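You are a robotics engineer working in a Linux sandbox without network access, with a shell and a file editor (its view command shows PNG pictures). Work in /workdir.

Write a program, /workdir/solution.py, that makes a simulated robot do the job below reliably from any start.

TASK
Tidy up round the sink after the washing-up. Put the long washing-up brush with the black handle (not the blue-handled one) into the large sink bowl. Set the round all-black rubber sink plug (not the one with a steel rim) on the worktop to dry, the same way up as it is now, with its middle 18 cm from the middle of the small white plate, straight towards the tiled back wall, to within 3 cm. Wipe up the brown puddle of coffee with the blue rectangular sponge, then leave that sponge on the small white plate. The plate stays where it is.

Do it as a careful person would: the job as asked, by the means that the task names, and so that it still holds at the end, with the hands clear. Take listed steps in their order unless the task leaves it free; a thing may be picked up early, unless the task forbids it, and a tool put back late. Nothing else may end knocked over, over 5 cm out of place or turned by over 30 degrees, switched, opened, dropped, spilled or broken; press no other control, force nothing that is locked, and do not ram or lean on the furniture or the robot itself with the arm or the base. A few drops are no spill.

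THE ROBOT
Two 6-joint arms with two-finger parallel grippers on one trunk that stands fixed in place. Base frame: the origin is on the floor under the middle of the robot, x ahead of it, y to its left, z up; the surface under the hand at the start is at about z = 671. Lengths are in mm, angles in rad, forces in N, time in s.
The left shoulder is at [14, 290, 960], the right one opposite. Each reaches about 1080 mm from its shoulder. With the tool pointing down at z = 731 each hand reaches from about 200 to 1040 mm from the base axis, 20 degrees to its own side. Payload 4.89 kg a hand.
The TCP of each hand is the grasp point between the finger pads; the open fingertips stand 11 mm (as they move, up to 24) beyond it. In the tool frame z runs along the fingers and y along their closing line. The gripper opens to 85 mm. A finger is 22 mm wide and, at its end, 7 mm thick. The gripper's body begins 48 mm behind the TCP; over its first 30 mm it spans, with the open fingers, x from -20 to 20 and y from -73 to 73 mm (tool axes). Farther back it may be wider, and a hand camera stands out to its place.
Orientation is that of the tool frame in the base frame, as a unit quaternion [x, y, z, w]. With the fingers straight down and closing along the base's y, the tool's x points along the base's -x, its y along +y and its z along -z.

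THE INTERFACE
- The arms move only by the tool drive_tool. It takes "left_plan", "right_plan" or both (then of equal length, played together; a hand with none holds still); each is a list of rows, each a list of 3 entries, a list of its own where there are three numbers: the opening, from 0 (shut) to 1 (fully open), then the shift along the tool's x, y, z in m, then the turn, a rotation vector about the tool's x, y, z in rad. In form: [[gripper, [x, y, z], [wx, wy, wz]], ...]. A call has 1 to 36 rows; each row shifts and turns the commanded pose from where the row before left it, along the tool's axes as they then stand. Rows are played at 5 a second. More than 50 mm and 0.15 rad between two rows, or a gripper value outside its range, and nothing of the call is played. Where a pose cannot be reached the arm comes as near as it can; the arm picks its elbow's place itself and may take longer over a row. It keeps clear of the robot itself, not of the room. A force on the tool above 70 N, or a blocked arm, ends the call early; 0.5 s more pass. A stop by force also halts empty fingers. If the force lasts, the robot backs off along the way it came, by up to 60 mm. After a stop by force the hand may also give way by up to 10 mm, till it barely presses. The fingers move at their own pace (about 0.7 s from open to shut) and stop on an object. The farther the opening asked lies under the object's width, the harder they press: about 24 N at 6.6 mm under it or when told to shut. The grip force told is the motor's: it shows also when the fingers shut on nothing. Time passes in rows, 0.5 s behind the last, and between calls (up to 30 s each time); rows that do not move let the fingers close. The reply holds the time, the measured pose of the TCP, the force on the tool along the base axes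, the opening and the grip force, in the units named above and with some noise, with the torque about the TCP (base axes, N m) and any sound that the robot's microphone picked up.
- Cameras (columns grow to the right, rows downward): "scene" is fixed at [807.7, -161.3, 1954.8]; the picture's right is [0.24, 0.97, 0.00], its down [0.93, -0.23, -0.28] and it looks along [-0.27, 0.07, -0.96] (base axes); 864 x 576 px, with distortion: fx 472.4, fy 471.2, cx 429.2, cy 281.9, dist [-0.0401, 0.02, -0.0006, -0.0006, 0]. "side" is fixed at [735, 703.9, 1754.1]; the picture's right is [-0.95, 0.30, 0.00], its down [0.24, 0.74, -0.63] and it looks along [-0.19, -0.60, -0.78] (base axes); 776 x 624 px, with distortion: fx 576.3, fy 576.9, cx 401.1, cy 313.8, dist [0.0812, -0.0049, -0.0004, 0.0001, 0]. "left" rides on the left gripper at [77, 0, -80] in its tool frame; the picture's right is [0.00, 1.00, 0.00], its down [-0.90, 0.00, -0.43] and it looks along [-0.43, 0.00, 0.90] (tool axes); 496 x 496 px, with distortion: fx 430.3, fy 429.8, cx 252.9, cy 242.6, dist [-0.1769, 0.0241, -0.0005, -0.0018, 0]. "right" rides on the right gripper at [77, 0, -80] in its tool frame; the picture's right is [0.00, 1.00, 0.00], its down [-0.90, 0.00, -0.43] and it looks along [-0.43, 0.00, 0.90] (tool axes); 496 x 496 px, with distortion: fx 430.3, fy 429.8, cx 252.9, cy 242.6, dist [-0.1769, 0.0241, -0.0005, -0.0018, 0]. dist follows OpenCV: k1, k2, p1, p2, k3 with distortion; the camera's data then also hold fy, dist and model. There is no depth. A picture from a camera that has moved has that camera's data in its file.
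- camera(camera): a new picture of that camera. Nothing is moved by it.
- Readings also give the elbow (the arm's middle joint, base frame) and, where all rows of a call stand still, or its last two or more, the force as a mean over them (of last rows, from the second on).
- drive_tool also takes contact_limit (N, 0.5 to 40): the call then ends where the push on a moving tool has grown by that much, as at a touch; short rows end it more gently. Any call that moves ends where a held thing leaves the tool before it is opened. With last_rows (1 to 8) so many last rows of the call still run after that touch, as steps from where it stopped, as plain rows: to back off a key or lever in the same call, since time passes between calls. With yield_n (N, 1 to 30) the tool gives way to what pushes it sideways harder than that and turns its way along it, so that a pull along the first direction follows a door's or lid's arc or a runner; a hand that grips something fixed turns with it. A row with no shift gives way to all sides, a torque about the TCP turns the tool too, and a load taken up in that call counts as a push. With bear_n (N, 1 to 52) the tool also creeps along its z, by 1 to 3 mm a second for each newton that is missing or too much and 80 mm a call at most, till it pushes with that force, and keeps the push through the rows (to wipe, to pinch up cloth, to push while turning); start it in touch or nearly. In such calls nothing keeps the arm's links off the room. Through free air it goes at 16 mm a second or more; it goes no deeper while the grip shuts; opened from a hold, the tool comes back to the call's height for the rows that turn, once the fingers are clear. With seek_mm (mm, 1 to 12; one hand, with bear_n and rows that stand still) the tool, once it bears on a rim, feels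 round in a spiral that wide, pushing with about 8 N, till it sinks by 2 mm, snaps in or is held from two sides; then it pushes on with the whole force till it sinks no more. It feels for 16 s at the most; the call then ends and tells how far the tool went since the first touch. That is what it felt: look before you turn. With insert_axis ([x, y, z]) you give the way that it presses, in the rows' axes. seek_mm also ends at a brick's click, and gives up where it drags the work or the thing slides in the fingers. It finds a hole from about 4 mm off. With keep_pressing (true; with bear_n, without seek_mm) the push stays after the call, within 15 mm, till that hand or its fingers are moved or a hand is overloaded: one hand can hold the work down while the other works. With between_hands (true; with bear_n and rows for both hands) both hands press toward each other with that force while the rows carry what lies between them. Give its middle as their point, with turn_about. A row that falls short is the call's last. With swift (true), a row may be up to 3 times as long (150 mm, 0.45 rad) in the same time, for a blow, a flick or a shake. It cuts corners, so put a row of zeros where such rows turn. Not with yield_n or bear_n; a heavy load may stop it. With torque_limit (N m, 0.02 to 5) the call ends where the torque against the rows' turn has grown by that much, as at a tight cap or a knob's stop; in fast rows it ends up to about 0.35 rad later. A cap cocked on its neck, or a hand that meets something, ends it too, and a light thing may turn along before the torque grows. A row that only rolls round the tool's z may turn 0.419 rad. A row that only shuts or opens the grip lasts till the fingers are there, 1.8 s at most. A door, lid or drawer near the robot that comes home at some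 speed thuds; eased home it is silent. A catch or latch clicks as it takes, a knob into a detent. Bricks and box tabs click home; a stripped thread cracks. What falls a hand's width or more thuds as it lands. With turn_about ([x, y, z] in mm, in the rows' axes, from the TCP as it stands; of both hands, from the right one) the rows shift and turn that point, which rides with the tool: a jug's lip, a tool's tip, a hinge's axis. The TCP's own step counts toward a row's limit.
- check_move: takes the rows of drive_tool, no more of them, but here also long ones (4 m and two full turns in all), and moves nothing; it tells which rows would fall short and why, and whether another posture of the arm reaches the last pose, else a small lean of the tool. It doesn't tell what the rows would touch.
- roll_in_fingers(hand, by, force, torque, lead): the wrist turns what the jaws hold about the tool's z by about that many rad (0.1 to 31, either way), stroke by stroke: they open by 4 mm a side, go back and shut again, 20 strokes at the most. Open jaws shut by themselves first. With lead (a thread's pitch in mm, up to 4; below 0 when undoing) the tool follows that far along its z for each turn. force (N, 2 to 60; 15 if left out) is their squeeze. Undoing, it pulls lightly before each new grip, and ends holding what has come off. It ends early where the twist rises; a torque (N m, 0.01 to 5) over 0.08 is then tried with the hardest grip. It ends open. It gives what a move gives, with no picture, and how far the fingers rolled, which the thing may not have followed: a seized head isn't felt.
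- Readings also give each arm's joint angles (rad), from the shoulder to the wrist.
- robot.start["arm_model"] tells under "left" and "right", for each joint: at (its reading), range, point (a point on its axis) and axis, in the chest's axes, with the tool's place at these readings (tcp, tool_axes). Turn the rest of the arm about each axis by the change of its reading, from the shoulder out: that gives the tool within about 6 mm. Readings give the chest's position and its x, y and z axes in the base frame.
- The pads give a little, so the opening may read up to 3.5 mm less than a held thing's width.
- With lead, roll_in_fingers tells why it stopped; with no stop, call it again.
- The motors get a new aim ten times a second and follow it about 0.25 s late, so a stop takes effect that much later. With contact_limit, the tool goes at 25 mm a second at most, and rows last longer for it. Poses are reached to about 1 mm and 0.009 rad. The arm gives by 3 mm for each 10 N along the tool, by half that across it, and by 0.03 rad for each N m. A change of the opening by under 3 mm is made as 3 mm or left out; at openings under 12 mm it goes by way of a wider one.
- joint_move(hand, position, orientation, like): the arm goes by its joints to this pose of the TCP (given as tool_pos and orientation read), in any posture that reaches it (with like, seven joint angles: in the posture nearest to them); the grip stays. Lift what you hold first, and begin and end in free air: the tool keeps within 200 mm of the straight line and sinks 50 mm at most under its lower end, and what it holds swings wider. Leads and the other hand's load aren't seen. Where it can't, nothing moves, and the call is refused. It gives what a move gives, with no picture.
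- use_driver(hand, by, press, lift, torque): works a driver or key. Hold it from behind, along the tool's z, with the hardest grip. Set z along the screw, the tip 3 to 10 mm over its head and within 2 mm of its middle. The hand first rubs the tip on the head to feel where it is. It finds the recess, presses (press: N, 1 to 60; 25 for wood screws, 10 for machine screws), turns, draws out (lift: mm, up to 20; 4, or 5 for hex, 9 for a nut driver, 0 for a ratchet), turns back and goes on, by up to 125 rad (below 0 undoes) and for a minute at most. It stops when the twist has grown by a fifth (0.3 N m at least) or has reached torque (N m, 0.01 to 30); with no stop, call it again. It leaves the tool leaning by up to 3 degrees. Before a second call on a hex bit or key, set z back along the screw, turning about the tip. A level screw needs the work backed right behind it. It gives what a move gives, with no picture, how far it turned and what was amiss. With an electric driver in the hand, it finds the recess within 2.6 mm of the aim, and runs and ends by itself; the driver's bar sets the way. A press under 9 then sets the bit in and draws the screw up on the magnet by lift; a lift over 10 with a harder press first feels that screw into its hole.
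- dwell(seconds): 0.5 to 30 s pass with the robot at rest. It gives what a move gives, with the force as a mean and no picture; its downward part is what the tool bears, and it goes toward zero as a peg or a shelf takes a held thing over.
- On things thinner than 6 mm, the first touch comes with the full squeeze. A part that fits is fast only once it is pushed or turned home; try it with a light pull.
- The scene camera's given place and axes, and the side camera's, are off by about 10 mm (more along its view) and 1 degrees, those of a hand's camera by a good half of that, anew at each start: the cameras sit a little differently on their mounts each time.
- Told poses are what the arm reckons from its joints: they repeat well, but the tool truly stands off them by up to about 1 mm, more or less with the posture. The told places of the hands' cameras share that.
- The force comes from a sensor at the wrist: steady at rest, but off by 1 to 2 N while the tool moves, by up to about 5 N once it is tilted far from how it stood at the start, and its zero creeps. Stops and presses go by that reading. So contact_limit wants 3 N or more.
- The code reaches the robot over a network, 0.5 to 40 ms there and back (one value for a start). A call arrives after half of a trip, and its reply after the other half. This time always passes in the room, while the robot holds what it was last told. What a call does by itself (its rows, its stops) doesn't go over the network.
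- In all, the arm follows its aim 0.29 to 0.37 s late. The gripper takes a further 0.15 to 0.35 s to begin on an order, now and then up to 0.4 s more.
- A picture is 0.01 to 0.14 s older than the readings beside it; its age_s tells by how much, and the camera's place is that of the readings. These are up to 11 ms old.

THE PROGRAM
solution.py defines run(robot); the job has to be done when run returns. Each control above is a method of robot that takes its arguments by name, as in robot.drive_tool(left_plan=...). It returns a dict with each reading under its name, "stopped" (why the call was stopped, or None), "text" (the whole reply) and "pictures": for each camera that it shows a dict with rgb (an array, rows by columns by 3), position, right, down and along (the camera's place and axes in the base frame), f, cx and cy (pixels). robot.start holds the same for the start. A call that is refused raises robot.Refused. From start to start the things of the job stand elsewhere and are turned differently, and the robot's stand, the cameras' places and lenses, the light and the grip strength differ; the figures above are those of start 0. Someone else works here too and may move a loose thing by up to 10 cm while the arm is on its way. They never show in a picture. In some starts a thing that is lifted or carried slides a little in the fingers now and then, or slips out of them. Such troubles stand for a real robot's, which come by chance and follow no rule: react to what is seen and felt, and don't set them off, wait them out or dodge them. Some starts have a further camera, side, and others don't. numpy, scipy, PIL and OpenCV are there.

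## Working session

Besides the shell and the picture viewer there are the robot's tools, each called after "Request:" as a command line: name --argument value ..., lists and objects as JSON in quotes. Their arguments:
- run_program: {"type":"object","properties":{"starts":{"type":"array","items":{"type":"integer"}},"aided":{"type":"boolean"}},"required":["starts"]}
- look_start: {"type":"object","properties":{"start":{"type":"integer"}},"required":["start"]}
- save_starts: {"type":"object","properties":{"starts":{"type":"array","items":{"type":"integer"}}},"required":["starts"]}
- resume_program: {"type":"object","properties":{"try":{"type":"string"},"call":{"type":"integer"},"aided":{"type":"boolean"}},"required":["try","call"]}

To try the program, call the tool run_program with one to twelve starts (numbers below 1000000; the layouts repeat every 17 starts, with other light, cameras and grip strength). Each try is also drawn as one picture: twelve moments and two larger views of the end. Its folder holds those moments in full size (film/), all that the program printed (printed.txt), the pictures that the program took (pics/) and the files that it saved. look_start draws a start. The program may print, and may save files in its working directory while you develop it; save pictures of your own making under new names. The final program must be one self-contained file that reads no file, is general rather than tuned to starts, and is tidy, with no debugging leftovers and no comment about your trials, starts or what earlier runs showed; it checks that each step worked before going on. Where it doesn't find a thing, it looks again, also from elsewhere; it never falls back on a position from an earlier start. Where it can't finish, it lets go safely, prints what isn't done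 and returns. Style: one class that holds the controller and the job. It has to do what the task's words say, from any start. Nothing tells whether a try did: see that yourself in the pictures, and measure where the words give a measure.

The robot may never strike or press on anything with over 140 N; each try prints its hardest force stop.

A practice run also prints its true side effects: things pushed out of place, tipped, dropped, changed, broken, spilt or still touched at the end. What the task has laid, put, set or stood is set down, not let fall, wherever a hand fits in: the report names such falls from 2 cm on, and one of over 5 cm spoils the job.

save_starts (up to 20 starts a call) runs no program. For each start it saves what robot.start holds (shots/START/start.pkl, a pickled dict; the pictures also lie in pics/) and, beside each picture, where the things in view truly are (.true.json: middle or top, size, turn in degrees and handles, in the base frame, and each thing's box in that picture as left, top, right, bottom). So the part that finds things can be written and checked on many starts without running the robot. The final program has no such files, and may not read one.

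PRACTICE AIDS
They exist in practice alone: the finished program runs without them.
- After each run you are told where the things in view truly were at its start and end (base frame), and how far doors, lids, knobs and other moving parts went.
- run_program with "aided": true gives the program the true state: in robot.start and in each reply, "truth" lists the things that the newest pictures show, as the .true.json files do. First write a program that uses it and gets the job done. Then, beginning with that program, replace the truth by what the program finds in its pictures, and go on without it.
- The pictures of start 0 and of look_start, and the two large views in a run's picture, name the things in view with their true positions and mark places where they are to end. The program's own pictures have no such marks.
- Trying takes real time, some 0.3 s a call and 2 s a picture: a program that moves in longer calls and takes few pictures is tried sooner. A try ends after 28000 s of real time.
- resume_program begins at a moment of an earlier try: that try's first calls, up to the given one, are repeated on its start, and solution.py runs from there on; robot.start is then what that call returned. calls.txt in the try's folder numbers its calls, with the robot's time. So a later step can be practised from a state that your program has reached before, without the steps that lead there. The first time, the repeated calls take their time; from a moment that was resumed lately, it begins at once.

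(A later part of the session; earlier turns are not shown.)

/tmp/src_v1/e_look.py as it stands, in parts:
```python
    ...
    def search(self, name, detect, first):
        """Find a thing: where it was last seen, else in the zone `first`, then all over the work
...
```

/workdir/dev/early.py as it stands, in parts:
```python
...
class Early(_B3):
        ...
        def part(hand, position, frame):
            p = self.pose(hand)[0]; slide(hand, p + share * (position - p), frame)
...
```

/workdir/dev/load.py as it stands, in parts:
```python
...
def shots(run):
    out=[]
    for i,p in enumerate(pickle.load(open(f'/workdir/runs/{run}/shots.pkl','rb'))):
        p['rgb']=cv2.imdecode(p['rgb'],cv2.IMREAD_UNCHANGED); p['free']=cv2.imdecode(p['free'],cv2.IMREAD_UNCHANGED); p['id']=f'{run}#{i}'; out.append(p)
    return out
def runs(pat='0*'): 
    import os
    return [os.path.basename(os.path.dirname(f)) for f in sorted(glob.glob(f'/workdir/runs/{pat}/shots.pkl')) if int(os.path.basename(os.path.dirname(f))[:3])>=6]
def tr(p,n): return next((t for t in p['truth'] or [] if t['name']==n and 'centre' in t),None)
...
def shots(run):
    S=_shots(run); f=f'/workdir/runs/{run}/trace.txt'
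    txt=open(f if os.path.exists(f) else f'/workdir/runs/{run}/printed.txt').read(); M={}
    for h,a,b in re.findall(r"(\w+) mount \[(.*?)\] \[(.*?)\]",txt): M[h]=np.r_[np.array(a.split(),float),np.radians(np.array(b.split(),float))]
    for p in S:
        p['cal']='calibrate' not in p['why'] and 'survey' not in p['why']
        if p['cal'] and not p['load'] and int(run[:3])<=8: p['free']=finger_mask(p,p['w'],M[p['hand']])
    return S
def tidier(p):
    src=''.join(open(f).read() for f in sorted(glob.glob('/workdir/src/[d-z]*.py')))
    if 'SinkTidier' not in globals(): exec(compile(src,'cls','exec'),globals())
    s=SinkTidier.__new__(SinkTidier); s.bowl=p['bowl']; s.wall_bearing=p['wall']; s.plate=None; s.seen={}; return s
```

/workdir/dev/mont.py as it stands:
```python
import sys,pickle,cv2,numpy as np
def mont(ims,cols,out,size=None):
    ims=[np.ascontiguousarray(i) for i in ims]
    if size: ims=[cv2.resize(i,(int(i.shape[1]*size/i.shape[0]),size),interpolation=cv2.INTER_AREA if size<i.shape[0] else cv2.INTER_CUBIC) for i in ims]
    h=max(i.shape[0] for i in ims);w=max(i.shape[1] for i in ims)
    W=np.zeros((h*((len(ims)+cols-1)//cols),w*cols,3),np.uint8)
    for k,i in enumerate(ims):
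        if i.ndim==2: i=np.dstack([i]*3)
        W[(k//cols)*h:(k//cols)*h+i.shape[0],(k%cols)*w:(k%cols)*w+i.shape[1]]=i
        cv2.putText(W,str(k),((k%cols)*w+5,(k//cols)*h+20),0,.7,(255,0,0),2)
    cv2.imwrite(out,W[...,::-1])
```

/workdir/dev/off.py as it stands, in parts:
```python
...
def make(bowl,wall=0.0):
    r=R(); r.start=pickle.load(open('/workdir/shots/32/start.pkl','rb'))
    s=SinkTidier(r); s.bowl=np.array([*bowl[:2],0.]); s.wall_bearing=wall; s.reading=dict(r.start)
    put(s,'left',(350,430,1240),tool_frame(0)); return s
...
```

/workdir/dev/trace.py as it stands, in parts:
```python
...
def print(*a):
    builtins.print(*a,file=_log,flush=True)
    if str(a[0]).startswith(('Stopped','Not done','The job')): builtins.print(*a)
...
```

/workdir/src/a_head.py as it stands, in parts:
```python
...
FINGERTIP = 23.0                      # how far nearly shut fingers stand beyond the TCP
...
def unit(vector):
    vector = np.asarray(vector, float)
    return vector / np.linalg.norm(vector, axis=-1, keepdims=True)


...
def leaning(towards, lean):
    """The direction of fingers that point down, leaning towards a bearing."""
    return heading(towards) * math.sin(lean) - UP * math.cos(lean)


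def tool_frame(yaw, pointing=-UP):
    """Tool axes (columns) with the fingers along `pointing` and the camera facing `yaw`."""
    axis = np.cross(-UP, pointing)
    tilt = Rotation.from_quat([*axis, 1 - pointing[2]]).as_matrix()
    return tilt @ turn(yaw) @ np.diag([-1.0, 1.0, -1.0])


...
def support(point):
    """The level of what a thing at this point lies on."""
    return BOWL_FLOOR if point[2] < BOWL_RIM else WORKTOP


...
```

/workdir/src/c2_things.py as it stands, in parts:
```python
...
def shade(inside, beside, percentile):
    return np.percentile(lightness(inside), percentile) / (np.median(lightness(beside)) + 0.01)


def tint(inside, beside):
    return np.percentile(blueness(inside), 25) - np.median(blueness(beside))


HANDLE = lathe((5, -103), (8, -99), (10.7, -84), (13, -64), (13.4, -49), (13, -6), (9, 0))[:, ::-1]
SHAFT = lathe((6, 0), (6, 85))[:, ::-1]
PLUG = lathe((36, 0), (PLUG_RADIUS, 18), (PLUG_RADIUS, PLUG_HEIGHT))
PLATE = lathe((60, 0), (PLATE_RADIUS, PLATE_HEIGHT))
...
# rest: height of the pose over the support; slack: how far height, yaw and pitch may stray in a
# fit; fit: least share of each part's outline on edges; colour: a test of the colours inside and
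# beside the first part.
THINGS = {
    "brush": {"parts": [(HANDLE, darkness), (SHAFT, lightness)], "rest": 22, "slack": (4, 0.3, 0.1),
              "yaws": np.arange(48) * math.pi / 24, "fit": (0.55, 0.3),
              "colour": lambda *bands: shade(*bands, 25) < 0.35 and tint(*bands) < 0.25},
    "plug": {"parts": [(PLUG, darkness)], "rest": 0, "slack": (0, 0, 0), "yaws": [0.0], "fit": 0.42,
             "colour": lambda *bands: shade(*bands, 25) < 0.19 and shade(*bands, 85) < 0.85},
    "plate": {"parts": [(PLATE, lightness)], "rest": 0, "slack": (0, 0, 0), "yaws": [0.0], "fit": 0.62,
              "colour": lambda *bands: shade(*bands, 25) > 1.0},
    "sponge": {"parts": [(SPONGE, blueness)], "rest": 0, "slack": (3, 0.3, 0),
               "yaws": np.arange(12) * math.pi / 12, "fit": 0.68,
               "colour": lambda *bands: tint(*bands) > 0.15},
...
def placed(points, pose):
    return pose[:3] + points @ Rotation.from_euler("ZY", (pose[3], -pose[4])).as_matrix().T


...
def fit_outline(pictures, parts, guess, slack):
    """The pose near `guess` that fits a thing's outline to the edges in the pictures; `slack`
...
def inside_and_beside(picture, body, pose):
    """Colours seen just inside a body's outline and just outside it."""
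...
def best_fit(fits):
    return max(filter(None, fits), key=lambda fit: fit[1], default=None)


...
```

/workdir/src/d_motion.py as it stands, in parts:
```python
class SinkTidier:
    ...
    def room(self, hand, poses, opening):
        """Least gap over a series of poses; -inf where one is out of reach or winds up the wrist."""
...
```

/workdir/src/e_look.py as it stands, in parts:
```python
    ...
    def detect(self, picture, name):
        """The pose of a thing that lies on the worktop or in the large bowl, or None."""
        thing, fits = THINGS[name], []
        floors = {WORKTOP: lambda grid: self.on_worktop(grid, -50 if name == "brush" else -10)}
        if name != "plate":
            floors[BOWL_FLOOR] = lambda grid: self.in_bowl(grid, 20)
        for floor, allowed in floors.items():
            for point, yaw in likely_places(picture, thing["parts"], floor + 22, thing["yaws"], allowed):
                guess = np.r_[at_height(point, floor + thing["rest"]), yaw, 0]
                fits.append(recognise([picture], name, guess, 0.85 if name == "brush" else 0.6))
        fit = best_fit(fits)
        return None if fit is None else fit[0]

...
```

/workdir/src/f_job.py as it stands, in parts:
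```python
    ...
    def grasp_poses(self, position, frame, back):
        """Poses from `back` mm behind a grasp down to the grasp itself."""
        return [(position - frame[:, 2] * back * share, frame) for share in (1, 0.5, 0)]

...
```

```bash
cd /workdir && cat src/f_job.py; cat /tmp/t4.py; cat dev/mk.sh dev/trace.py
```

```text
    # ------------------------------------------------------------------------ handling

    def grasp_poses(self, position, frame, back):
        """Poses from `back` mm behind a grasp down to the grasp itself."""
        return [(position - frame[:, 2] * back * share, frame) for share in (1, 0.5, 0)]

    def go_in(self, hand, name, pose, position, frame):
        """Feel the way to a grasp; backs out and gives False if the thing has been moved or
        something is in the way."""
        if self.is_at(hand, name, pose):
            if not self.slide(hand, position, frame, step=4.0, contact_limit=5):
                self.settle(hand, position, frame)
            if np.linalg.norm(self.pose(hand)[0] - position) < 3:
                return True
        self.back_out(hand)
        return False

    def feel_in(self, hand, position, frame, opening, ease):
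        """Go to a grasp on the bowl's curved, shaded floor by touch: with the jaws wide open down
        till they meet something, then back by `ease`."""
        self.set_jaws(hand, opening)
        if not self.travel(hand, position - 55 * frame[:, 2], frame):
            return False
        self.slide(hand, position + 25 * frame[:, 2], frame, step=4.0, contact_limit=4)
        self.slide(hand, self.pose(hand)[0] - ease * frame[:, 2])
        return True

    def back_out(self, hand):
        position, frame = self.pose(hand)
        self.slide(hand, position - frame[:, 2] * 70)

    def take(self, hand, balls):
        """Note what a hand holds as balls (middle in the base frame, radius) round it."""
        position, frame = self.pose(hand)
        self.load[hand] = np.array([(*(middle - position) @ frame, radius) for middle, radius in balls])

    def holds(self, hand):
        if self.opening[hand] > 0:
            return float(self.reading[hand + "_gripper_force"]) > 2.0
        return self.width(hand) > 5.0

    def carry(self, hand, position, frame):
        """Bring what a hand holds to a pose; False if it slipped out on the way."""
        for _ in range(3):
            if not self.holds(hand):
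                return False
            if self.travel(hand, position, frame):
                return self.holds(hand)
        raise RuntimeError("the way is barred")

    def lower(self, hand, z):
        """Lower a hand till its load stands, which is expected with the TCP at z. A load that
        hangs askew touches sooner and is pressed level."""
        position = self.pose(hand)[0]
        if self.holds(hand) and position[2] > z + 90:
            self.slide(hand, at_height(position, z + 80), step=30.0)
        for limit in (4, 9, 14):
            touched = self.holds(hand) and self.slide(hand, at_height(position, z - 20), step=4.0,
                                                      contact_limit=limit)
            if not touched or self.pose(hand)[0][2] < z + 14:
                break

    def let_go(self, hand, name, opening):
        """Open the jaws and draw back; remembers where the thing is to be looked for."""
        position = self.pose(hand)[0]
        self.seen[name] = at_height(position, BOWL_FLOOR if self.in_bowl(position, 20) else WORKTOP)
        self.load[hand] = None
        self.set_jaws(hand, opening)
        if position[2] < support(position) + 70:
            self.back_out(hand)

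    def draw_clear(self, hand):
        """Move a lifted load away from whatever stands next to it, to where the way on to the
        bowl's middle is open."""
        start, opening = self.pose(hand), self.opening[hand]

        def merit(end):
            onward = [end] + self.line(hand, end, (self.place(0, 0, end[0][2]), end[1]), 50.0)
            return (self.room(hand, self.line(hand, start, end, 15.0), opening)
                    + 0.6 * min(self.room(hand, onward, opening), 2 * MARGIN)
                    - 0.1 * np.linalg.norm(self.local(end[0])[:2]))

        if self.holds(hand) and self.gap(hand, self.joints(hand), opening) < 2 * MARGIN:
            inward = bearing(self.bowl - start[0])
            ends = [(start[0] + 75 * heading(inward + swing) + 25 * UP, start[1])
                    for swing in np.linspace(-1.75, 1.75, 15)]
            self.slide(hand, *max(ends, key=merit))

    # ------------------------------------------------------------------------ the brush

    def brush_holds(self, hand, brush):
        """Points on the brush and directions of the fingers to take it with, in order of
        preference: by its balance point, in the bowl also by its handle, but not over the drain."""
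        points = placed(np.array([(BRUSH_GRIP, 0, 0), (18, 0, 0), (-35, 0, 0)]), brush)
        if support(brush) == BOWL_FLOOR:
            pointings = [leaning(k * math.pi / 4, lean) for lean in (0.15, 0.35, 0.55) for k in range(8)]
            return [(point, pointing) for point in points for pointing in pointings
                    if np.linalg.norm(self.local(point)[:2] - DRAIN) > 62]
        ahead = self.reach_bearing(hand, points[0])
        across = min((brush[3] + math.pi / 2, brush[3] - math.pi / 2), key=lambda a: abs(wrap(a - ahead)))
        return [(points[0], leaning(across, lean)) for lean in (0.44, 0.3, 0.55, 0.15, 0.0, -0.2)]

    def brush_grasp(self, hand, brush):
        """Poses that take the brush, if possible with the camera over the handle."""
        axis = placed(np.array([1.0, 0, 0]), brush) - brush[:3]
        options = []
        for facing, (point, pointing) in itertools.product((brush[3], brush[3] + math.pi),
                                                           self.brush_holds(hand, brush)):
            closing = unit(np.cross(pointing, axis))
            closing *= np.sign(closing @ tool_frame(facing, pointing)[:, 1])
            frame = np.c_[np.cross(closing, pointing), closing, pointing]
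            lowest = point[2] + FINGERTIP * pointing[2] - 25 * abs(closing[2])
            rise = max(0.0, support(point) + 4 - lowest)
            options.append(self.grasp_poses(point + pointing * rise / pointing[2], frame, 90))
        return self.choose(hand, options, 36.0, wanted=MARGIN + (3 if support(brush) == WORKTOP else 10))

    def measure_brush(self, hand, brush, hover):
        """The brush's pose from two views, as close as there is room for, or None if it is no
        longer there."""
        position, frame = hover
        to_camera = heading(brush[3]) * np.sign(frame[:, 0] @ heading(brush[3]))
        close = [position - back * frame[:, 2] + shift * to_camera
                 for back, shift in ((20, 40), (0, 25), (-15, 10))]
        aside = [close[0] - 30 * frame[:, 2] + 20 * UP + side * 45 * frame[:, 1] for side in (1, -1)]
        pictures = [self.last_picture]
        for spots, wanted in ((aside, math.inf), (close, MARGIN)):
            view = self.choose(hand, [[(spot, frame)] for spot in spots], FULL_OPENING, wanted)
            if view is not None and self.travel(hand, *view[0]):
                pictures.append(self.shoot(hand))
        if len(pictures) < 2:
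            pictures += filter(None, [self.look(hand, brush[:3], 300, yaw_of(frame))])
        fit = recognise(pictures[-2:], "brush", brush, 0.4)
        return None if fit is None else fit[0]

    def pick_brush(self, hand, brush):
        """Take the brush and lift it; gives how high the TCP stood over its support, or None."""
        if support(brush) == BOWL_FLOOR:
            brush = np.r_[at_height(brush, BOWL_FLOOR + 15), brush[3], 0]
        poses = self.brush_grasp(hand, brush)
        if poses is None:
            raise RuntimeError("the brush is out of reach")
        if support(brush) == BOWL_FLOOR:
            astride = self.feel_in(hand, *poses[2], 48.0, 3)
        else:
            brush = self.measure_brush(hand, brush, poses[0])
            poses = None if brush is None else self.brush_grasp(hand, brush)
            self.set_jaws(hand, 36.0)
            astride = poses and self.travel(hand, *poses[1]) and self.go_in(hand, "brush", brush, *poses[2])
        if not astride:
            return None
        self.set_jaws(hand, 0.0)
        position, frame = self.pose(hand)
        if not 7 < self.width(hand) < 30:
            self.let_go(hand, "brush", 36.0)
            return None
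        middles = placed(np.array([(-95, 0, 0), (-50, 0, 0), (0, 0, 0), (105, 0, 0), (180, -15, 0)]), brush)
        middles[-1, 2] = support(brush) + 31
        self.take(hand, zip(middles, (13, 13, 13, 13, 34)))
        self.slide(hand, position + 58 * UP - 8 * frame[:, 2] * (1, 1, 0), step=12.0)
        return position[2] - support(position)

    def brush_berth(self, hand, height):
        """Poses that lay the held brush on the bowl's floor, in front of the drain."""
        frame, (tail, _, neck, shaft, _) = self.pose(hand)[1], self.load[hand][:, :3]
        spins = [wrap(self.wall_bearing + side * math.pi / 2 + skew - bearing(frame @ (shaft - tail)))
                 for side in (1, -1) for skew in (0.1, 0.35, -0.2)]
        frames = [turn(spin) @ attitude for spin in sorted(spins, key=abs)
                  for attitude in (frame, tool_frame(yaw_of(frame)))]
        heights = (WORKTOP + 90, WORKTOP - 20, WORKTOP - 110, BOWL_FLOOR + height + 45)
        options = [[(at_height(self.place(x, 0) - frame @ (neck + shaft) / 2, z), frame) for z in heights]
                   for frame in frames for x in (-65, -45)]
        berth = self.choose(hand, options, self.width(hand), wanted=MARGIN + 3)
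        if berth is None:
            raise RuntimeError("there is no way down into the bowl")
        return berth

    def put_brush_in_bowl(self):
        """A brush that slipped into the bowl is taken up again and set down."""
        hand = "right"
        for _ in range(9):
            brush = self.find("brush")
            if support(brush) == BOWL_FLOOR and self.brush_laid:
                return
            height = self.pick_brush(hand, brush)
            if height is None:
                continue
            self.draw_clear(hand)
            if self.holds(hand):
                self.carry(hand, *self.brush_berth(hand, height)[0])
            self.lower(hand, BOWL_FLOOR + height)
            self.brush_laid = self.holds(hand)
            self.let_go(hand, "brush", 45.0)
        raise RuntimeError("the brush could not be picked up and kept hold of")

    # ------------------------------------------------------------------------ the plug

    def rim_grip(self, centre, towards, lean, side):
        """The pose that pinches the near rim of a plug whose foot stands at `centre`."""
        pointing = leaning(towards, lean)
        tip = centre - 33 * heading(towards) + (16 - 7 * math.sin(lean)) * UP
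        return tip - FINGERTIP * pointing, tool_frame(towards + side * math.pi / 2, pointing)

    def best_rim_grip(self, hand, centre, leans, sides=(1, -1), preferred=0.0):
        """The most natural way to hold a plug at a place, (towards, lean, side), or None."""
        ahead = self.reach_bearing(hand, centre)
        swings = sorted(np.arange(-10, 11) * 0.3, key=lambda swing: abs(wrap(swing - preferred)))
        grips = [(ahead + swing, lean, side) for lean in leans for swing in swings for side in sides]
        options = [self.grasp_poses(*self.rim_grip(centre, *grip), 70) for grip in grips]
        poses = self.choose(hand, options, 28.0, wanted=MARGIN + 4)
        return next((grip for grip, option in zip(grips, options) if option is poses), None)

    def close_in_on_plug(self, hand, plug, grip):
        """Bring the fingers astride the rim of a plug on the worktop, by close views."""
        position, frame = self.rim_grip(plug[:3], *grip)
        self.set_jaws(hand, FULL_OPENING)
        if not self.travel(hand, position - 110 * frame[:, 2] + 15 * heading(grip[0]), frame):
            return False
        fit = recognise([self.shoot(hand)], "plug", plug)
        if fit is None:
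            return False
        position, frame = self.rim_grip(fit[0][:3], *grip)
        self.set_jaws(hand, 28.0)
        return (self.travel(hand, position - 35 * frame[:, 2], frame)
                and self.go_in(hand, "plug", fit[0], position, frame))

    def pick_plug(self, hand, plug, swing):
        """Take the plug by its rim and lift it; gives the grip's lean and side, or None. In the
        bowl, `swing` sets the side to come from."""
        if support(plug) == WORKTOP:
            grip = self.best_rim_grip(hand, plug[:3], (0.52, 0.38, 0.15))
            astride = grip and self.close_in_on_plug(hand, plug, grip)
        else:
            grip = self.best_rim_grip(hand, plug[:3], (0.35, 0.5, 0.15), preferred=swing)
            astride = grip and self.feel_in(hand, *self.rim_grip(plug[:3], *grip), 42.0, 6)
        if grip is None:
            raise RuntimeError("the plug is out of reach")
        if not astride:
            return None
        self.set_jaws(hand, 0.0)
        if not 8 < self.width(hand) < 18:
            self.let_go(hand, "plug", 28.0)
            return None
        position, frame = self.pose(hand)
        middle = position + FINGERTIP * frame[:, 2] + 33 * heading(grip[0])
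        self.take(hand, [(middle + 25 * heading(k * math.pi / 3), 20) for k in range(6)])
        self.slide(hand, position + 45 * UP - 12 * frame[:, 2] * (1, 1, 0), step=12.0)
        return grip[1:]

    def plug_berth(self, hand, goal, lean, side):
        """The pose that sets the plug down at its goal, or else where the other hand can go on."""
        for spot in [goal] + [self.place(x, y) for x, y in ((50, 380), (30, 340), (80, 440))]:
            load, self.load[hand] = self.load[hand], None
            grip = self.best_rim_grip(hand, spot, (lean,), (side,))
            self.load[hand] = load
            if grip is not None:
                position, frame = self.rim_grip(spot, *grip)
                if self.route(hand, position + 45 * UP, frame) is not None:
                    return position, frame
        raise RuntimeError("there is no room to set the plug down")

    def put_plug_behind_plate(self):
        self.find("plate")
        for attempt in range(12):
            plug = self.find("plug")
            goal = self.seen["plate"] + PLUG_TO_PLATE * heading(self.wall_bearing)
            if np.linalg.norm(plug[:3] - goal) < 12:
                if shows_dome(self.last_picture, plug):
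                    raise RuntimeError("the plug lies upside down")
                return
            hand = self.nearer_hand(plug[:3])
            self.park(other_than(hand))
            grip = self.pick_plug(hand, plug, 2.4 * attempt)
            if grip is None:
                continue
            self.draw_clear(hand)
            if self.holds(hand):
                position, frame = self.plug_berth(hand, goal, *grip)
                if self.carry(hand, position + 45 * UP, frame):
                    self.lower(hand, position[2])
            self.let_go(hand, "plug", 28.0)
        raise RuntimeError("the plug could not be set in its place")

    # ------------------------------------------------------------------------ the sponge

    def pick_sponge(self, hand):
        """Take the sponge across its width and lift it."""
        for _ in range(6):
            sponge = self.find("sponge")
            facings = sorted((sponge[3], sponge[3] + math.pi),
                             key=lambda a: abs(wrap(a - self.wall_bearing + math.pi / 2)))
            self.park(other_than(hand))
            poses = self.choose(hand, [self.grasp_poses(sponge[:3] + SPONGE_GRIP * UP, tool_frame(facing), 110)
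                                       for facing in facings], FULL_OPENING, wanted=MARGIN)
            if poses is None:
                raise RuntimeError("the sponge is out of reach")
            self.set_jaws(hand, FULL_OPENING)
            fit = recognise([self.shoot(hand)], "sponge", sponge) if self.travel(hand, *poses[0]) else None
            if fit is None:
                continue
            sponge, facing = fit[0], yaw_of(poses[0][1])
            frame = tool_frame(facing + wrap(2 * (sponge[3] - facing)) / 2)
            position = at_height(sponge, max(sponge[2], support(sponge[:3])) + SPONGE_GRIP)
            self.slide(hand, position + 35 * UP, frame)
            if not self.go_in(hand, "sponge", sponge, position, frame):
                continue
            self.set_jaws(hand, 42.0)
            self.take(hand, [(position + frame @ (x, y, 14), 12) for x in (-30, 30) for y in (-18, 18)])
            self.slide(hand, position + 50 * UP, step=15.0)
            if self.holds(hand):
                return
            self.let_go(hand, "sponge", FULL_OPENING)
        raise RuntimeError("the sponge could not be picked up")

    def strokes(self, coffee):
        """Corners of overlapping strokes over the coffee, towards the wall and back, clear of
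        the plate."""
        local = self.local(coffee)
        low, high = local.min(0), local.max(0)
        inset = min(SPONGE_SIZE[0] / 2 - 20, (high[1] - low[1]) / 2)
        first, last = low[1] + inset, high[1] - inset
        lanes = np.linspace(first, last, math.ceil((last - first) / 35) + 1)
        ends = [low[0] - 25, high[0] + 25]
        corners = np.array([self.place(x, y) for k, y in enumerate(lanes)
                            for x in (ends[::-1] if k % 2 else ends)])
        away = corners - self.seen["plate"]
        too_near = np.maximum(PLATE_RADIUS + 55 - np.linalg.norm(away, axis=1, keepdims=True), 0)
        return corners + too_near * unit(away)

    def wipe(self, hand, coffee):
        """Wipe over the coffee and lift the sponge again; False if it slipped out."""
        corners = self.strokes(coffee)
        frame = tool_frame(min((self.wall_bearing + math.pi / 2, self.wall_bearing - math.pi / 2),
                               key=lambda a: abs(wrap(a - yaw_of(self.pose(hand)[1])))))
        if not self.carry(hand, corners[0] + (SPONGE_GRIP + 45) * UP, frame):
            return False
        self.lower(hand, WORKTOP + SPONGE_GRIP)
        for corner in corners[1:]:
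            z = self.pose(hand)[0][2]
            if not self.holds(hand) or self.slide(hand, at_height(corner, z), frame, step=14.0, bear_n=5):
                break
        self.slide(hand, self.pose(hand)[0] + 55 * UP, step=15.0)
        return self.holds(hand)

    def coffee_left(self, hand):
        """The points in and round the puddle's place that are still brown."""
        centre = self.puddle.mean(0)
        grid = level_grid(centre, 150, 1.5, WORKTOP)
        reach = np.linalg.norm(self.puddle - centre, axis=1).max() + 30
        place = (np.linalg.norm(grid - centre, axis=2) < reach) & self.open_worktop(grid)
        for swing in (0.0, 1.2, -1.2):
            picture = self.look(hand, centre, 340, self.wall_bearing + swing)
            if picture is not None:
                brown, seen = brown_patches(picture, grid, self.open_worktop(grid))
                if seen[place].mean() > 0.97:
                    return grid[shrink(brown, 2) & place]
        raise RuntimeError("the puddle's place could not be seen")

    def over_plate(self, hand):
        """Bring the sponge over the plate; False if it slipped out."""
        height = (PLATE_FLOOR + SPONGE_GRIP + 45) * UP
        return self.carry(hand, self.seen["plate"] + height, tool_frame(yaw_of(self.pose(hand)[1])))

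    def wipe_up_coffee(self):
        hand = "left"
        if self.puddle is None:
            coffee = self.puddle = self.find("coffee")
        else:
            coffee = self.coffee_left(hand)
        for _ in range(7):
            if len(coffee) < 10:
                return
            self.park(other_than(hand))
            if self.load[hand] is None:
                self.pick_sponge(hand)
            if self.wipe(hand, coffee) and self.over_plate(hand):
                coffee = self.coffee_left(other_than(hand))
            else:
                self.let_go(hand, "sponge", FULL_OPENING)
        raise RuntimeError("some coffee is left")

    def put_sponge_on_plate(self):
        hand = "left"
        for _ in range(6):
            if self.load[hand] is None:
                if np.linalg.norm((self.find("sponge") - self.find("plate"))[:2]) < 30:
                    return
                self.pick_sponge(hand)
            if self.over_plate(hand):
                self.lower(hand, WORKTOP + PLATE_FLOOR + SPONGE_GRIP)
            self.let_go(hand, "sponge", FULL_OPENING)
        raise RuntimeError("the sponge could not be laid on the plate")

    # ------------------------------------------------------------------------ the job

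    def come_to_rest(self):
        """Set down whatever is still held and draw both hands back."""
        for hand in HANDS:
            if self.load[hand] is not None:
                if self.holds(hand):
                    self.travel(hand, self.place(0, 400, WORKTOP + 90), self.pose(hand)[1])
                    position = self.pose(hand)[0]
                    floor = BOWL_FLOOR if self.in_bowl(position) else WORKTOP
                    self.slide(hand, at_height(position, floor + 10), step=4.0, contact_limit=4)
                self.let_go(hand, "load", FULL_OPENING if self.opening[hand] else 30.0)
            self.park(hand)

    def attempt(self, step):
        """Carry out a step; gives what stopped it, or None."""
        try:
            step()
        except (RuntimeError, self.robot.Refused) as reason:
            return str(reason)
        return None

    def run(self):
        """Each step begins and ends by looking, so a second round checks that all still holds."""
        steps = {"put the brush into the large bowl": self.put_brush_in_bowl,
                 "set the plug behind the plate": self.put_plug_behind_plate,
                 "wipe up the coffee": self.wipe_up_coffee,
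                 "leave the sponge on the plate": self.put_sponge_on_plate}
        troubles = dict.fromkeys(steps, self.attempt(self.survey))
        if not any(troubles.values()):
            for name, step in 2 * list(steps.items()):
                troubles[name] = self.attempt(step)
                if troubles[name]:
                    self.attempt(self.come_to_rest)
            self.attempt(self.come_to_rest)
        undone = [f"{name} ({trouble})" for name, trouble in troubles.items() if trouble]
        print(f"Not done: {'; '.join(undone)}." if undone else "The job is done.")


def run(robot):
    SinkTidier(robot).run()
exec(open('/workdir/dev/load.py').read())
TN={'plug':'rubber stopper','plate':'side plate','sponge':'blue sponge','brush':'dish brush'}
names=sys.argv[1].split(',')
for name in names:
  E=[];n=0
  for r in runs(sys.argv[2] if len(sys.argv)>2 else '0*'):
    for p in shots(r):
        if not p['cal'] or p['load']: continue
        if name=='brush' and p['why'][0]!='look': continue
        s=tidier(p); n+=1
        if name=='coffee':
            f=s.detect_puddle(p); u=project(p,s.place(-111,300)); vis=(u>80).all() and (u<400).all()
            if f is not None: l=s.local(f); E.append([*l.min(0)[:2],*l.max(0)[:2]])
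            if f is None and vis: print('none',p['id'],p['why'][:3],round(p['clock']))
            continue
        t=tr(p,TN[name]); c=None if t is None else np.array(t['centre'])
        if t and name=='brush': c=c+turn(math.radians(t['yaw']+90))@([8.2,-57,0])
        f=s.detect(p,name)
        if f is not None:
            if c is None or np.linalg.norm((f[:3]-c)[:2])>15: print('FALSE',name,p['id'],f.round(1),c)
            else: E.append(f[:3]-c)
        elif c is not None:
            u=project(p,c)
            if (u>70).all() and (u<426).all() and p['free'][int(u[1]),int(u[0])]: print('miss',name,p['id'],p['why'][0],u.round())
  E=np.array(E); print(name,n,'found',len(E),E.mean(0).round(1),E.std(0).round(1),E.min(0).round(),E.max(0).round())
#!/bin/bash
cd /workdir
if [ -z "$1" ]; then cat src/*.py dev/trace.py > solution.py
else (cat src/*.py dev/trace.py; sed "s/FAULT_LIST/$1/" dev/faults.py) > solution.py; fi
python -c "import ast;ast.parse(open('solution.py').read())"


import pickle, time, builtins
_log=open('trace.txt','w')
def print(*a):
    builtins.print(*a,file=_log,flush=True)
    if str(a[0]).startswith(('Stopped','Not done','The job')): builtins.print(*a)
_Base = SinkTidier
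_recognise=recognise
def recognise(pictures,name,guess,*a):
    import sys
    r=_recognise(pictures,name,guess,*a); who=sys._getframe(1).f_code.co_name
    if who!='detect': print('  FIT',who,name,None if r is None else (r[0].round(2).tolist(),round(r[1],2)))
    return r
class Traced(_Base):
    shots = []
    last = {}
    def note(self, r):
        for t in r.get('truth') or []:
            if 'centre' in t and t['name'] in ('dish brush','rubber stopper','blue sponge','side plate','lid','pan brush','brush dish'):
                c=np.array(t['centre']); o=self.last.get(t['name'])
                if o is None or np.linalg.norm(c-o['centre'])>4: print('   TRUTH',t['name'],t['centre'],t.get('yaw'),t.get('tilt'),t.get('foot_top_z'),'t',self.reading['clock'])
                self.last[t['name']]=t
    def shoot(self, hand):
        cam=self.robot.camera; got={}
        class P:
            def __getattr__(s,k): return getattr(rob,k)
            def camera(s,**k): got.update(cam(**k)); return got
        rob=self.robot; self.robot=P()
        p=super().shoot(hand); self.robot=rob; self.note(got)
        import sys
        p['truth']=got.get('truth'); p['all']=dict(self.last); p['hand']=hand; p['tool']=self.pose(hand); p['w']=self.width(hand)
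        p['bowl']=self.bowl; p['wall']=self.wall_bearing; p['load']=self.load[hand] is not None; p['clock']=self.reading['clock']
        f=sys._getframe(1); names=[]
        while f and len(names)<4: names.append(f.f_code.co_name); f=f.f_back
        p['why']=names; print('  shot',len(self.shots),hand,names[:2]); self.shots.append(p); return p
    def play(self, hand, poses, **o):
        r=super().play(hand,poses,**o); p=self.pose(hand)[0]
        print(f"  {self.reading['clock']} {hand[0]} n={len(poses)} to",poses[-1][0].round().astype(int),'err',(p-poses[-1][0]).round(1),'yaw',round(math.degrees(yaw_of(poses[-1][1]))),'w',self.width(hand),self.reading[hand+'_gripper_force'],'F',self.reading[hand+'_ft_force'],'gap',None if self.bowl is None else round(self.gap(hand,self.joints(hand),self.opening[hand])),o or '',('STOP '+r[:110]) if r else '',[ (k,v) for k,v in self.reading.items() if 'sound' in k or 'heard' in k or 'microphone' in k] or '')
        self.note(self.reading); return r
    def set_jaws(self, hand, opening):
        o=self.opening[hand]; super().set_jaws(hand,opening)
        if o!=self.opening[hand]: print('  jaws',hand,opening,'->',self.width(hand),self.reading[hand+'_gripper_force'])
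    def survey(self):
        super().survey()
        for h in HANDS: print(h,"mount",self.mount[h][:3].round(1),np.degrees(self.mount[h][3:]).round(2))
        print("bowl",self.bowl.round(1),round(math.degrees(self.wall_bearing),2))
    def find(self,name):
        r=super().find(name); print('  FOUND',name,r.round(2) if r.ndim==1 else (len(r),r.min(0).round(),r.max(0).round())); return r
    def coffee_left(self,hand):
        r=super().coffee_left(hand); print('  COFFEE left',len(r)); return r
    def attempt(self,step):
        r=super().attempt(step)
        if r: print('  TROUBLE',step.__name__,r)
        return r
    def run(self):
        self.note(self.robot.start)
        try: super().run()
        finally:
            print('cpu',round(time.process_time()))
            pickle.dump([dict(p,rgb=cv2.imencode('.png',p['rgb'])[1],free=cv2.imencode('.png',p['free'])[1]) for p in self.shots],open('shots.pkl','wb'))
SinkTidier = Traced
```

```bash
cd /workdir && cat dev/load.py dev/off.py; ls runs | tr '\n' ' '; nproc
```

```text
import glob,pickle,json,sys,time
sys.path.insert(0,'/workdir/dev')
from mont import mont
import cv2, numpy as np
for f in sorted(glob.glob('/workdir/src/[abc]*.py')): exec(compile(open(f).read(),f,'exec'))
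def start(s):
    d=pickle.load(open(f'/workdir/shots/{s}/start.pkl','rb')); T={}
    for f in glob.glob(f'/workdir/shots/{s}/pics/*.true.json'):
        for t in json.load(open(f))['things']: T[t['name']+('_top' if 'top' in t else '')]=t
    for h in HANDS: d['pictures'][h]['free']=finger_mask(d['pictures'][h],85)
    return d,T
def shots(run):
    out=[]
    for i,p in enumerate(pickle.load(open(f'/workdir/runs/{run}/shots.pkl','rb'))):
        p['rgb']=cv2.imdecode(p['rgb'],cv2.IMREAD_UNCHANGED); p['free']=cv2.imdecode(p['free'],cv2.IMREAD_UNCHANGED); p['id']=f'{run}#{i}'; out.append(p)
    return out
def runs(pat='0*'): 
    import os
    return [os.path.basename(os.path.dirname(f)) for f in sorted(glob.glob(f'/workdir/runs/{pat}/shots.pkl')) if int(os.path.basename(os.path.dirname(f))[:3])>=6]
def tr(p,n): return next((t for t in p['truth'] or [] if t['name']==n and 'centre' in t),None)
def draw(p,thing,pose,half=65,label='',mid=(0,0,10),size=260):
    c=placed(np.array([mid],float),pose)[0]
    u=project(p,c); d=np.linalg.norm(c-p['position']); h=max(8,int(half*p['f']/d))
    im=cv2.getRectSubPix(p['rgb'],(2*h+1,2*h+1),tuple(map(float,np.clip(u,0,495)))); im=(255*(im/255.)**0.6).astype(np.uint8); u=np.clip(u,0,495)
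    k=size/(2*h+1); im=cv2.resize(im,(size,size),interpolation=cv2.INTER_CUBIC)
    for body,_ in thing:
        for q in project(p,placed(outline(p,body,pose)[0],pose)): cv2.circle(im,tuple(((q-u+h+.5)*k).astype(int).tolist()),1,(0,255,0),-1)
    cv2.putText(im,label,(2,size-6),0,.45,(255,255,0),1); return im
import re,os
_shots=shots
def shots(run):
    S=_shots(run); f=f'/workdir/runs/{run}/trace.txt'
    txt=open(f if os.path.exists(f) else f'/workdir/runs/{run}/printed.txt').read(); M={}
    for h,a,b in re.findall(r"(\w+) mount \[(.*?)\] \[(.*?)\]",txt): M[h]=np.r_[np.array(a.split(),float),np.radians(np.array(b.split(),float))]
    for p in S:
        p['cal']='calibrate' not in p['why'] and 'survey' not in p['why']
        if p['cal'] and not p['load'] and int(run[:3])<=8: p['free']=finger_mask(p,p['w'],M[p['hand']])
    return S
def tidier(p):
    src=''.join(open(f).read() for f in sorted(glob.glob('/workdir/src/[d-z]*.py')))
    if 'SinkTidier' not in globals(): exec(compile(src,'cls','exec'),globals())
    s=SinkTidier.__new__(SinkTidier); s.bowl=p['bowl']; s.wall_bearing=p['wall']; s.plate=None; s.seen={}; return s
exec(open('/workdir/dev/load.py').read())
exec(''.join(open(f).read() for f in sorted(glob.glob('/workdir/src/[d-z]*.py'))))
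import textwrap
class R: pass
def make(bowl,wall=0.0):
    r=R(); r.start=pickle.load(open('/workdir/shots/32/start.pkl','rb'))
    s=SinkTidier(r); s.bowl=np.array([*bowl[:2],0.]); s.wall_bearing=wall; s.reading=dict(r.start)
    put(s,'left',(350,430,1240),tool_frame(0)); return s
def put(s,h,p,f):
    s.reading[h+'_tool_pos']=p; s.reading[h+'_orientation']=Rotation.from_matrix(f).as_quat()
    j=s.inverse(h,np.array(p,float),f,s.models[h]['at'].copy()); a=np.zeros(7); a[JOINTS]=j; s.reading[h+'_joint angles']=a
_src=open('/workdir/src/d_motion.py').read(); _a=_src.index('    def gap('); _e=_src.index('    def reach_bearing')
exec(textwrap.dedent(_src[_a:_e]).replace('def gap','def why').replace('return float((np.min(distances, axis=0) - balls[:, 3]).min())','D=np.array(distances)-balls[:,3]; return [(tuple(map(int,np.unravel_index(i,D.shape))),round(D.flat[i])) for i in np.argsort(D,axis=None)[:2]]'))
def explain(s,h,poses,o):
    m=s.models[h]; j=m['at'].copy(); j[0]+=(s.reach_bearing(h,poses[0][0])-s.reach_bearing(h,m['tcp']))*m['axes'][0,2]; out=[]
    for p,f in poses:
        j=s.inverse(h,p,f,j)
        if j is None: return out+['unreachable']
        out.append(why(s,h,j,o))
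    return out
002_start0 003_start0 004_start0 005_start0 006_start1 007_start2 007_start3 007_start4 007_start5 007_start6 007_start7 008_start10 008_start11 008_start12 008_start13 008_start14 008_start15 008_start8 008_start9 009_start16 009_start4 010_start17 010_start18 010_start19 010_start20 010_start21 010_start22 010_start23 010_start24 010_start25 010_start26 010_start27 010_start28 011_start17 011_start18 011_start19 011_start20 011_start21 011_start22 012_start17 012_start18 012_start19 012_start20 012_start21 012_start22 013_start12 013_start13 013_start15 013_start29 013_start30 013_start31 013_start32 013_start33 013_start34 013_start5 013_start7 013_start9 015_start17 015_start18 015_start19 015_start32 016_start17 016_start18 016_start19 016_start20 016_start21 016_start32 017_start17 017_start18 017_start19 017_start20 017_start21 017_start32 018_start17 018_start18 018_start19 018_start20 018_start32 019_start17 019_start18 019_start19 019_start20 019_start21 019_start32 020_start17 020_start18 020_start19 020_start20 020_start21 020_start22 020_start23 020_start32 2
```

```bash
cd /workdir && cat > /tmp/t9.py <<'E'
exec(open('/workdir/dev/load.py').read())
import sys
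rows=[]
THINGS['brush']['fit']=(0.45,0.25)
for r in runs(sys.argv[1]):
    for p in shots(r):
        if not p['cal'] or p['load'] or p['why'][0]!='look': continue
        if not any(w in p['why'] for w in ('put_brush_in_bowl',)): continue
        s=tidier(p)
        t=tr(p,'dish brush'); c=None if t is None else np.array(t['centre'])
        f=s.detect(p,'brush')
        if f is None: continue
        pose,iv,oe=fit_outline([p],THINGS['brush']['parts'],f,np.r_[2,2,1,0.02,0.02])
        b=inside_and_beside(p,HANDLE,f); b2=inside_and_beside(p,SHAFT,f)
        mid=placed(np.array([57.,0,0]),f)
        ok = c is not None and np.linalg.norm((mid-c)[:2])<35
        print(p['id'],'OK ' if ok else 'BAD','bowl' if f[2]<800 else 'top ',iv.round(2),oe.round(2),round(shade(*b,25),2),round(shade(*b,60),2),round(shade(*b,85),2),flush=True)
E
(python /tmp/t9.py '01[0-6]*' > /tmp/a.txt & python /tmp/t9.py '01[7-9]*' > /tmp/b.txt; python /tmp/t9.py '020*' >> /tmp/b.txt;  wait); cat /tmp/a.txt /tmp/b.txt > /tmp/c.txt; wc -l /tmp/c.txt; grep BAD /tmp/c.txt; python - <<'E'
import re,numpy as np
for kind in ('top ','bowl'):
    R=[list(map(float,re.findall(r'\d+\.\d*',l.split(kind)[1]))) for l in open('/tmp/c.txt') if 'OK' in l and kind in l]
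    R=np.array(R); print(kind,len(R)); print(np.percentile(R,[0,2,5,20,50,95,98,100],axis=0).round(2))
E
```

```text
267 /tmp/c.txt
012_start17#34 BAD bowl [1. 1.] [0.46 0.49] 0.12 0.56 0.85
015_start32#20 BAD bowl [1. 1.] [0.68 0.34] 0.07 0.16 0.36
016_start17#24 BAD top  [0.98 1.  ] [0.53 0.65] 0.24 0.38 1.15
020_start19#44 BAD top  [1. 1.] [0.62 0.52] 0.17 1.02 1.71
020_start19#47 BAD top  [1. 1.] [0.49 0.41] 0.35 0.42 0.52
020_start19#48 BAD top  [1. 1.] [0.44 0.34] 0.23 0.3 0.42
020_start20#17 BAD top  [1.   0.56] [0.48 0.53] 0.27 0.45 1.18
020_start22#29 BAD bowl [1. 1.] [0.48 0.46] 0.28 0.7 0.81
020_start22#33 BAD bowl [1. 1.] [0.51 0.44] 0.31 0.41 0.71
020_start23#16 BAD top  [1.   0.62] [0.55 0.42] 0.25 0.43 1.09
020_start23#29 BAD top  [1.   0.65] [0.49 0.31] 0.23 0.41 1.02
top  67
[[0.85 1.   0.62 0.86 0.18 0.32 0.42]
 [1.   1.   0.63 0.9  0.18 0.34 0.5 ]
 [1.   1.   0.65 0.91 0.2  0.36 0.55]
 [1.   1.   0.72 0.95 0.23 0.41 0.65]
 [1.   1.   0.78 0.96 0.25 0.46 0.7 ]
 [1.   1.   0.92 0.99 0.29 0.51 0.76]
 [1.   1.   0.94 0.99 0.29 0.51 0.77]
 [1.   1.   0.94 0.99 0.29 0.51 0.78]]
bowl 189
[[0.85 1.   0.45 0.24 0.04 0.1  0.18]
 [1.   1.   0.6  0.39 0.05 0.11 0.2 ]
 [1.   1.   0.7  0.45 0.05 0.11 0.21]
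 [1.   1.   0.8  0.51 0.06 0.12 0.23]
 [1.   1.   0.86 0.57 0.07 0.16 0.28]
 [1.   1.   0.91 0.84 0.13 0.26 0.47]
 [1.   1.   0.92 0.9  0.19 0.36 0.73]
 [1.   1.   0.94 0.96 0.33 0.61 1.02]]
```

```bash
cd /workdir && python - <<'E'
import re,numpy as np
for l in open('/tmp/c.txt'):
    kind='top ' if 'top ' in l else 'bowl'
    v=list(map(float,re.findall(r'\d+\.\d*',l.split(kind)[1])))
    if 'OK' in l and (v[0]*v[2]+v[1]*v[3]<1.2 or v[6]>0.8): print(l.strip(), round(v[0]*v[2]+v[1]*v[3],2))
E
grep -h "FIT.*brush" runs/01[3-9]*/trace.txt runs/020*/trace.txt | awk '{print $2, $NF}' | sort | awk '{a[$1]=a[$1]" "$2} END{for(k in a) print k, a[k]}' | tr -d ')'
```

```text
015_start18#15 OK  bowl [1. 1.] [0.62 0.56] 0.06 0.11 0.21 1.18
015_start19#20 OK  bowl [1. 1.] [0.5  0.57] 0.28 0.56 0.95 1.07
015_start19#21 OK  bowl [1. 1.] [0.72 0.59] 0.3 0.61 1.02 1.31
016_start17#27 OK  bowl [1. 1.] [0.65 0.52] 0.06 0.16 0.27 1.17
016_start20#20 OK  bowl [1. 1.] [0.55 0.56] 0.21 0.44 0.84 1.11
016_start32#17 OK  bowl [1. 1.] [0.8  0.39] 0.08 0.17 0.26 1.19
020_start19#42 OK  bowl [1. 1.] [0.49 0.24] 0.33 0.58 0.72 0.73
020_start22#27 OK  bowl [1. 1.] [0.45 0.36] 0.05 0.1 0.31 0.81
measure_brush  1.46 1.48 1.48 1.49 1.49 1.49 1.49 1.49 1.5 1.5 1.5 1.51 1.51 1.52 1.52 1.52 1.52 1.52 1.52 1.52 1.53 1.53 1.54 1.54 1.54 1.54 1.54 1.54 1.55 1.55 1.55 1.55 1.56 1.56 1.56 1.57 1.57 1.57 1.57 1.57 1.58 1.59 1.59 1.59 1.6 1.62 1.63 1.65 1.66 1.66 1.7 None None
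is_at  0.79 0.8 0.8 0.8 0.8 0.81 0.82 0.83 0.83 0.84 0.84 0.84 0.85 0.85 0.86 0.86 0.87 0.88 0.88 0.88 0.88 0.88 0.89 0.89 0.89 0.89 0.9 0.9 0.91 0.91 0.91 0.93 0.94 0.94 0.95 0.95 0.95 0.96 0.96 0.97 0.97 0.97 0.98 1.0 1.0 1.01 1.03 1.05 1.09 1.15 1.2
```

```bash
cd /workdir && grep -h "FOUND brush\|^bowl\|TRUTH dish\|TROUBLE" runs/020_start17/trace.txt | head -20; grep -h "FOUND brush\|^bowl\|TRUTH dish\|TROUBLE" runs/020_start32/trace.txt | head -20; cat dev/early.py
```

```text
   TRUTH dish brush [883.0, -188.0, 937.0] -90.0 1 [910.0, 965.0] t 0.0
bowl [ 630.1 -313.6    0. ] -0.16
  FOUND brush [ 8.8602e+02 -2.4453e+02  9.4400e+02  1.8800e+00  1.5000e-01]
   TRUTH dish brush [879.0, -189.0, 995.0] -90.0 1 [967.0, 1023.0] t 61.9
   TRUTH dish brush [875.0, -194.0, 997.0] -90.0 1 [969.0, 1025.0] t 63.1
   TRUTH dish brush [896.0, -176.0, 938.0] -81.0 108 [871.0, 1004.0] t 76.8
  FOUND brush [ 8.9595e+02 -2.3243e+02  9.4309e+02  1.4800e+00  1.4000e-01]
  TROUBLE put_brush_in_bowl the brush is out of reach
  FOUND brush [ 9.0275e+02 -2.3265e+02  9.3149e+02  1.4600e+00  1.1000e-01]
  TROUBLE put_brush_in_bowl the brush is out of reach
   TRUTH dish brush [883.0, -88.0, 937.0] -90.0 1 [910.0, 965.0] t 0.0
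bowl [ 630.8 -213.3    0. ] -0.13
  FOUND brush [ 8.9749e+02 -1.4458e+02  9.2672e+02  1.7200e+00 -9.0000e-02]
   TRUTH dish brush [881.0, -88.0, 996.0] -90.0 2 [968.0, 1024.0] t 58.7
   TRUTH dish brush [873.0, -95.0, 999.0] -90.0 2 [971.0, 1027.0] t 59.9
   TRUTH dish brush [900.0, -76.0, 937.0] -77.0 108 [871.0, 1004.0] t 71.9
  FOUND brush [ 9.0887e+02 -1.3232e+02  9.3512e+02  1.4700e+00  4.0000e-02]
  TROUBLE put_brush_in_bowl the brush is out of reach
  FOUND brush [ 9.1152e+02 -1.3178e+02  9.2993e+02  1.4900e+00  3.0000e-02]
  TROUBLE put_brush_in_bowl the brush is out of reach

import random
_B3 = SinkTidier
class Early(_B3):
    """One drop of the brush and one of the plug, early in their carry."""
    todo = None
    def draw_clear(self, hand):
        import sys
        who = sys._getframe(1).f_code.co_name
        if self.todo is None:
            self.rnd = random.Random(int(np.asarray(self.robot.start['pictures']['scene']['rgb']).sum()))
            self.todo = {'put_brush_in_bowl', 'put_plug_behind_plate'}
        if who not in self.todo: return super().draw_clear(hand)
        self.todo.remove(who); share = self.rnd.uniform(0, 0.7 if 'brush' in who else 0.3); slide = self.slide
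        def part(hand, position, frame):
            p = self.pose(hand)[0]; slide(hand, p + share * (position - p), frame)
        self.slide = part; super().draw_clear(hand); self.slide = slide
        self.set_jaws(hand, 34.0); self.reading = self.robot.dwell(seconds=1.0); self.set_jaws(hand, 0.0)
        print('  INJECTED drop', who, round(share, 2))
    def wipe_up_coffee(self): pass
    def put_sponge_on_plate(self): pass
SinkTidier = Early
```

```bash
cd /workdir && cat > /tmp/t10.py <<'E'
exec(open('/workdir/dev/off.py').read())
for bowl,br in (((630.1,-313.6),[900,-232,938,1.55,0.05]),((630.8,-213.3),[909,-132,935,1.6,0.04]),((580.8,-213.3),[859,-132,935,1.6,0.04]),((680.8,-313.3),[952,-232,935,1.6,0.04])):
    s=make(bowl); br=np.array(br,float); print(bowl)
    axis = placed(np.array([1.0, 0, 0]), br) - br[:3]
    for g in (58,18,-35):
        point=placed(np.array([g,0,0.]),br); row=[]
        for lean in (0.3,0.44,0.55,0.7,0.85,1.0):
            pointing=leaning(br[3]-math.pi/2,lean); best=-99
            for facing in (br[3],br[3]+math.pi):
                closing = unit(np.cross(pointing, axis)); closing *= np.sign(closing @ tool_frame(facing, pointing)[:, 1])
                frame = np.c_[np.cross(closing, pointing), closing, pointing]
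                lowest = point[2] + FINGERTIP * pointing[2] - 25 * abs(closing[2]); rise = max(0.0, support(point) + 4 - lowest)
                best=max(best,s.room('right',s.grasp_poses(point + pointing * rise / pointing[2], frame, 90),36.))
            row.append(round(best))
        print(g,row)
E
python /tmp/t10.py
```

```text
(630.1, -313.6)
58 [-13, -10, -3, 10, 22, 16]
18 [-12, -9, -1, 13, 22, 16]
-35 [-11, -7, 2, 16, 23, 20]
(630.8, -213.3)
58 [-15, -13, -6, 8, 22, 16]
18 [-16, -13, -6, 8, 22, 16]
-35 [-17, -13, -6, 8, 23, 18]
(580.8, -213.3)
58 [-15, -13, -6, 8, 22, 16]
18 [-16, -13, -6, 8, 22, 16]
-35 [-17, -13, -6, 8, 23, 18]
(680.8, -313.3)
58 [-11, -8, 1, 15, 22, 16]
18 [-12, -8, 1, 15, 23, 17]
-35 [-12, -9, 1, 15, 23, 21]
```

```bash
cd /workdir && python - <<'E'
import re
p='src/f_job.py'; s=open(p).read()
s=s.replace("""        return [(points[0], leaning(across, lean)) for lean in (0.44, 0.3, 0.55, 0.15, 0.0, -0.2)]""",
"""        return [(points[0], leaning(across, lean)) for lean in (0.44, 0.3, 0.55, 0.15, 0.0, -0.2, 0.7, 0.85)]""")
open(p,'w').write(s)
p='src/c2_things.py'; s=open(p).read()
s=s.replace('''# fit; fit: least share of each part's outline on edges; colour: a test of the colours inside and
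# beside the first part.''','''# fit; fit: least share of each part's outline on edges; search: least share of the outline in view
# and least score when its place is unknown; colour: a test of the colours inside and beside the
# first part.''')
s=s.replace('''"yaws": np.arange(48) * math.pi / 24, "fit": (0.55, 0.3),
              "colour": lambda *bands: shade(*bands, 25) < 0.35 and tint(*bands) < 0.25},''',
'''"yaws": np.arange(48) * math.pi / 24, "fit": (0.55, 0.3), "search": (0.85, 1.06),
              "colour": lambda *bands: (shade(*bands, 25) < 0.35 and shade(*bands, 85) < 1.05
                                        and tint(*bands) < 0.25)},''')
s=s.replace('''    "plug": {"parts": [(PLUG, darkness)], "rest": 0, "slack": (0, 0, 0), "yaws": [0.0], "fit": 0.42,
''','''    "plug": {"parts": [(PLUG, darkness)], "rest": 0, "slack": (0, 0, 0),
             "yaws": [0.0], "fit": 0.42, "search": (0.6, 0.0),
''')
s=s.replace('''    "plate": {"parts": [(PLATE, lightness)], "rest": 0, "slack": (0, 0, 0), "yaws": [0.0], "fit": 0.62,
''','''    "plate": {"parts": [(PLATE, lightness)], "rest": 0, "slack": (0, 0, 0),
              "yaws": [0.0], "fit": 0.62, "search": (0.6, 0.0),
''')
s=s.replace('''"yaws": np.arange(12) * math.pi / 12, "fit": 0.68,''','''"yaws": np.arange(12) * math.pi / 12, "fit": 0.68, "search": (0.6, 0.0),''')
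open(p,'w').write(s)
p='src/e_look.py'; s=open(p).read()
s=s.replace('''        thing, fits = THINGS[name], []
''','''        thing, fits = THINGS[name], []
        least_in_view, least_score = thing["search"]
''')
s=s.replace('''guess, 0.85 if name == "brush" else 0.6))
        fit = best_fit(fits)
        return None if fit is None else fit[0]''','''guess, least_in_view))
        fit = best_fit(fits)
        return None if fit is None or fit[1] < least_score else fit[0]''')
open(p,'w').write(s)
E
cat > /tmp/t11.py <<'E'
exec(open('/workdir/dev/load.py').read())
out=[]
for r in runs('01[0-9]*')+runs('020*'):
    for p in shots(r):
        if p['why'][0] in('is_at',) and 'pick_brush' in p['why']:
            txt=open(f'/workdir/runs/{r}/trace.txt').read(); i=int(p['id'].split('#')[1])
            m=re.search(rf'shot {i} .*\n  FIT is_at brush \((\[.*?\])',txt)
            if not m: continue
            f=np.array(eval(m.group(1))); b=inside_and_beside(p,HANDLE,f); out.append([shade(*b,25),shade(*b,85),tint(*b)])
out=np.array(out); print(len(out)); print(np.percentile(out,[0,5,50,95,100],axis=0).round(2))
E
python /tmp/t11.py
```

```text
64
[[ 0.14  0.46 -0.05]
 [ 0.16  0.49 -0.03]
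 [ 0.19  0.62  0.02]
 [ 0.21  0.66  0.05]
 [ 0.22  0.69  0.06]]
```

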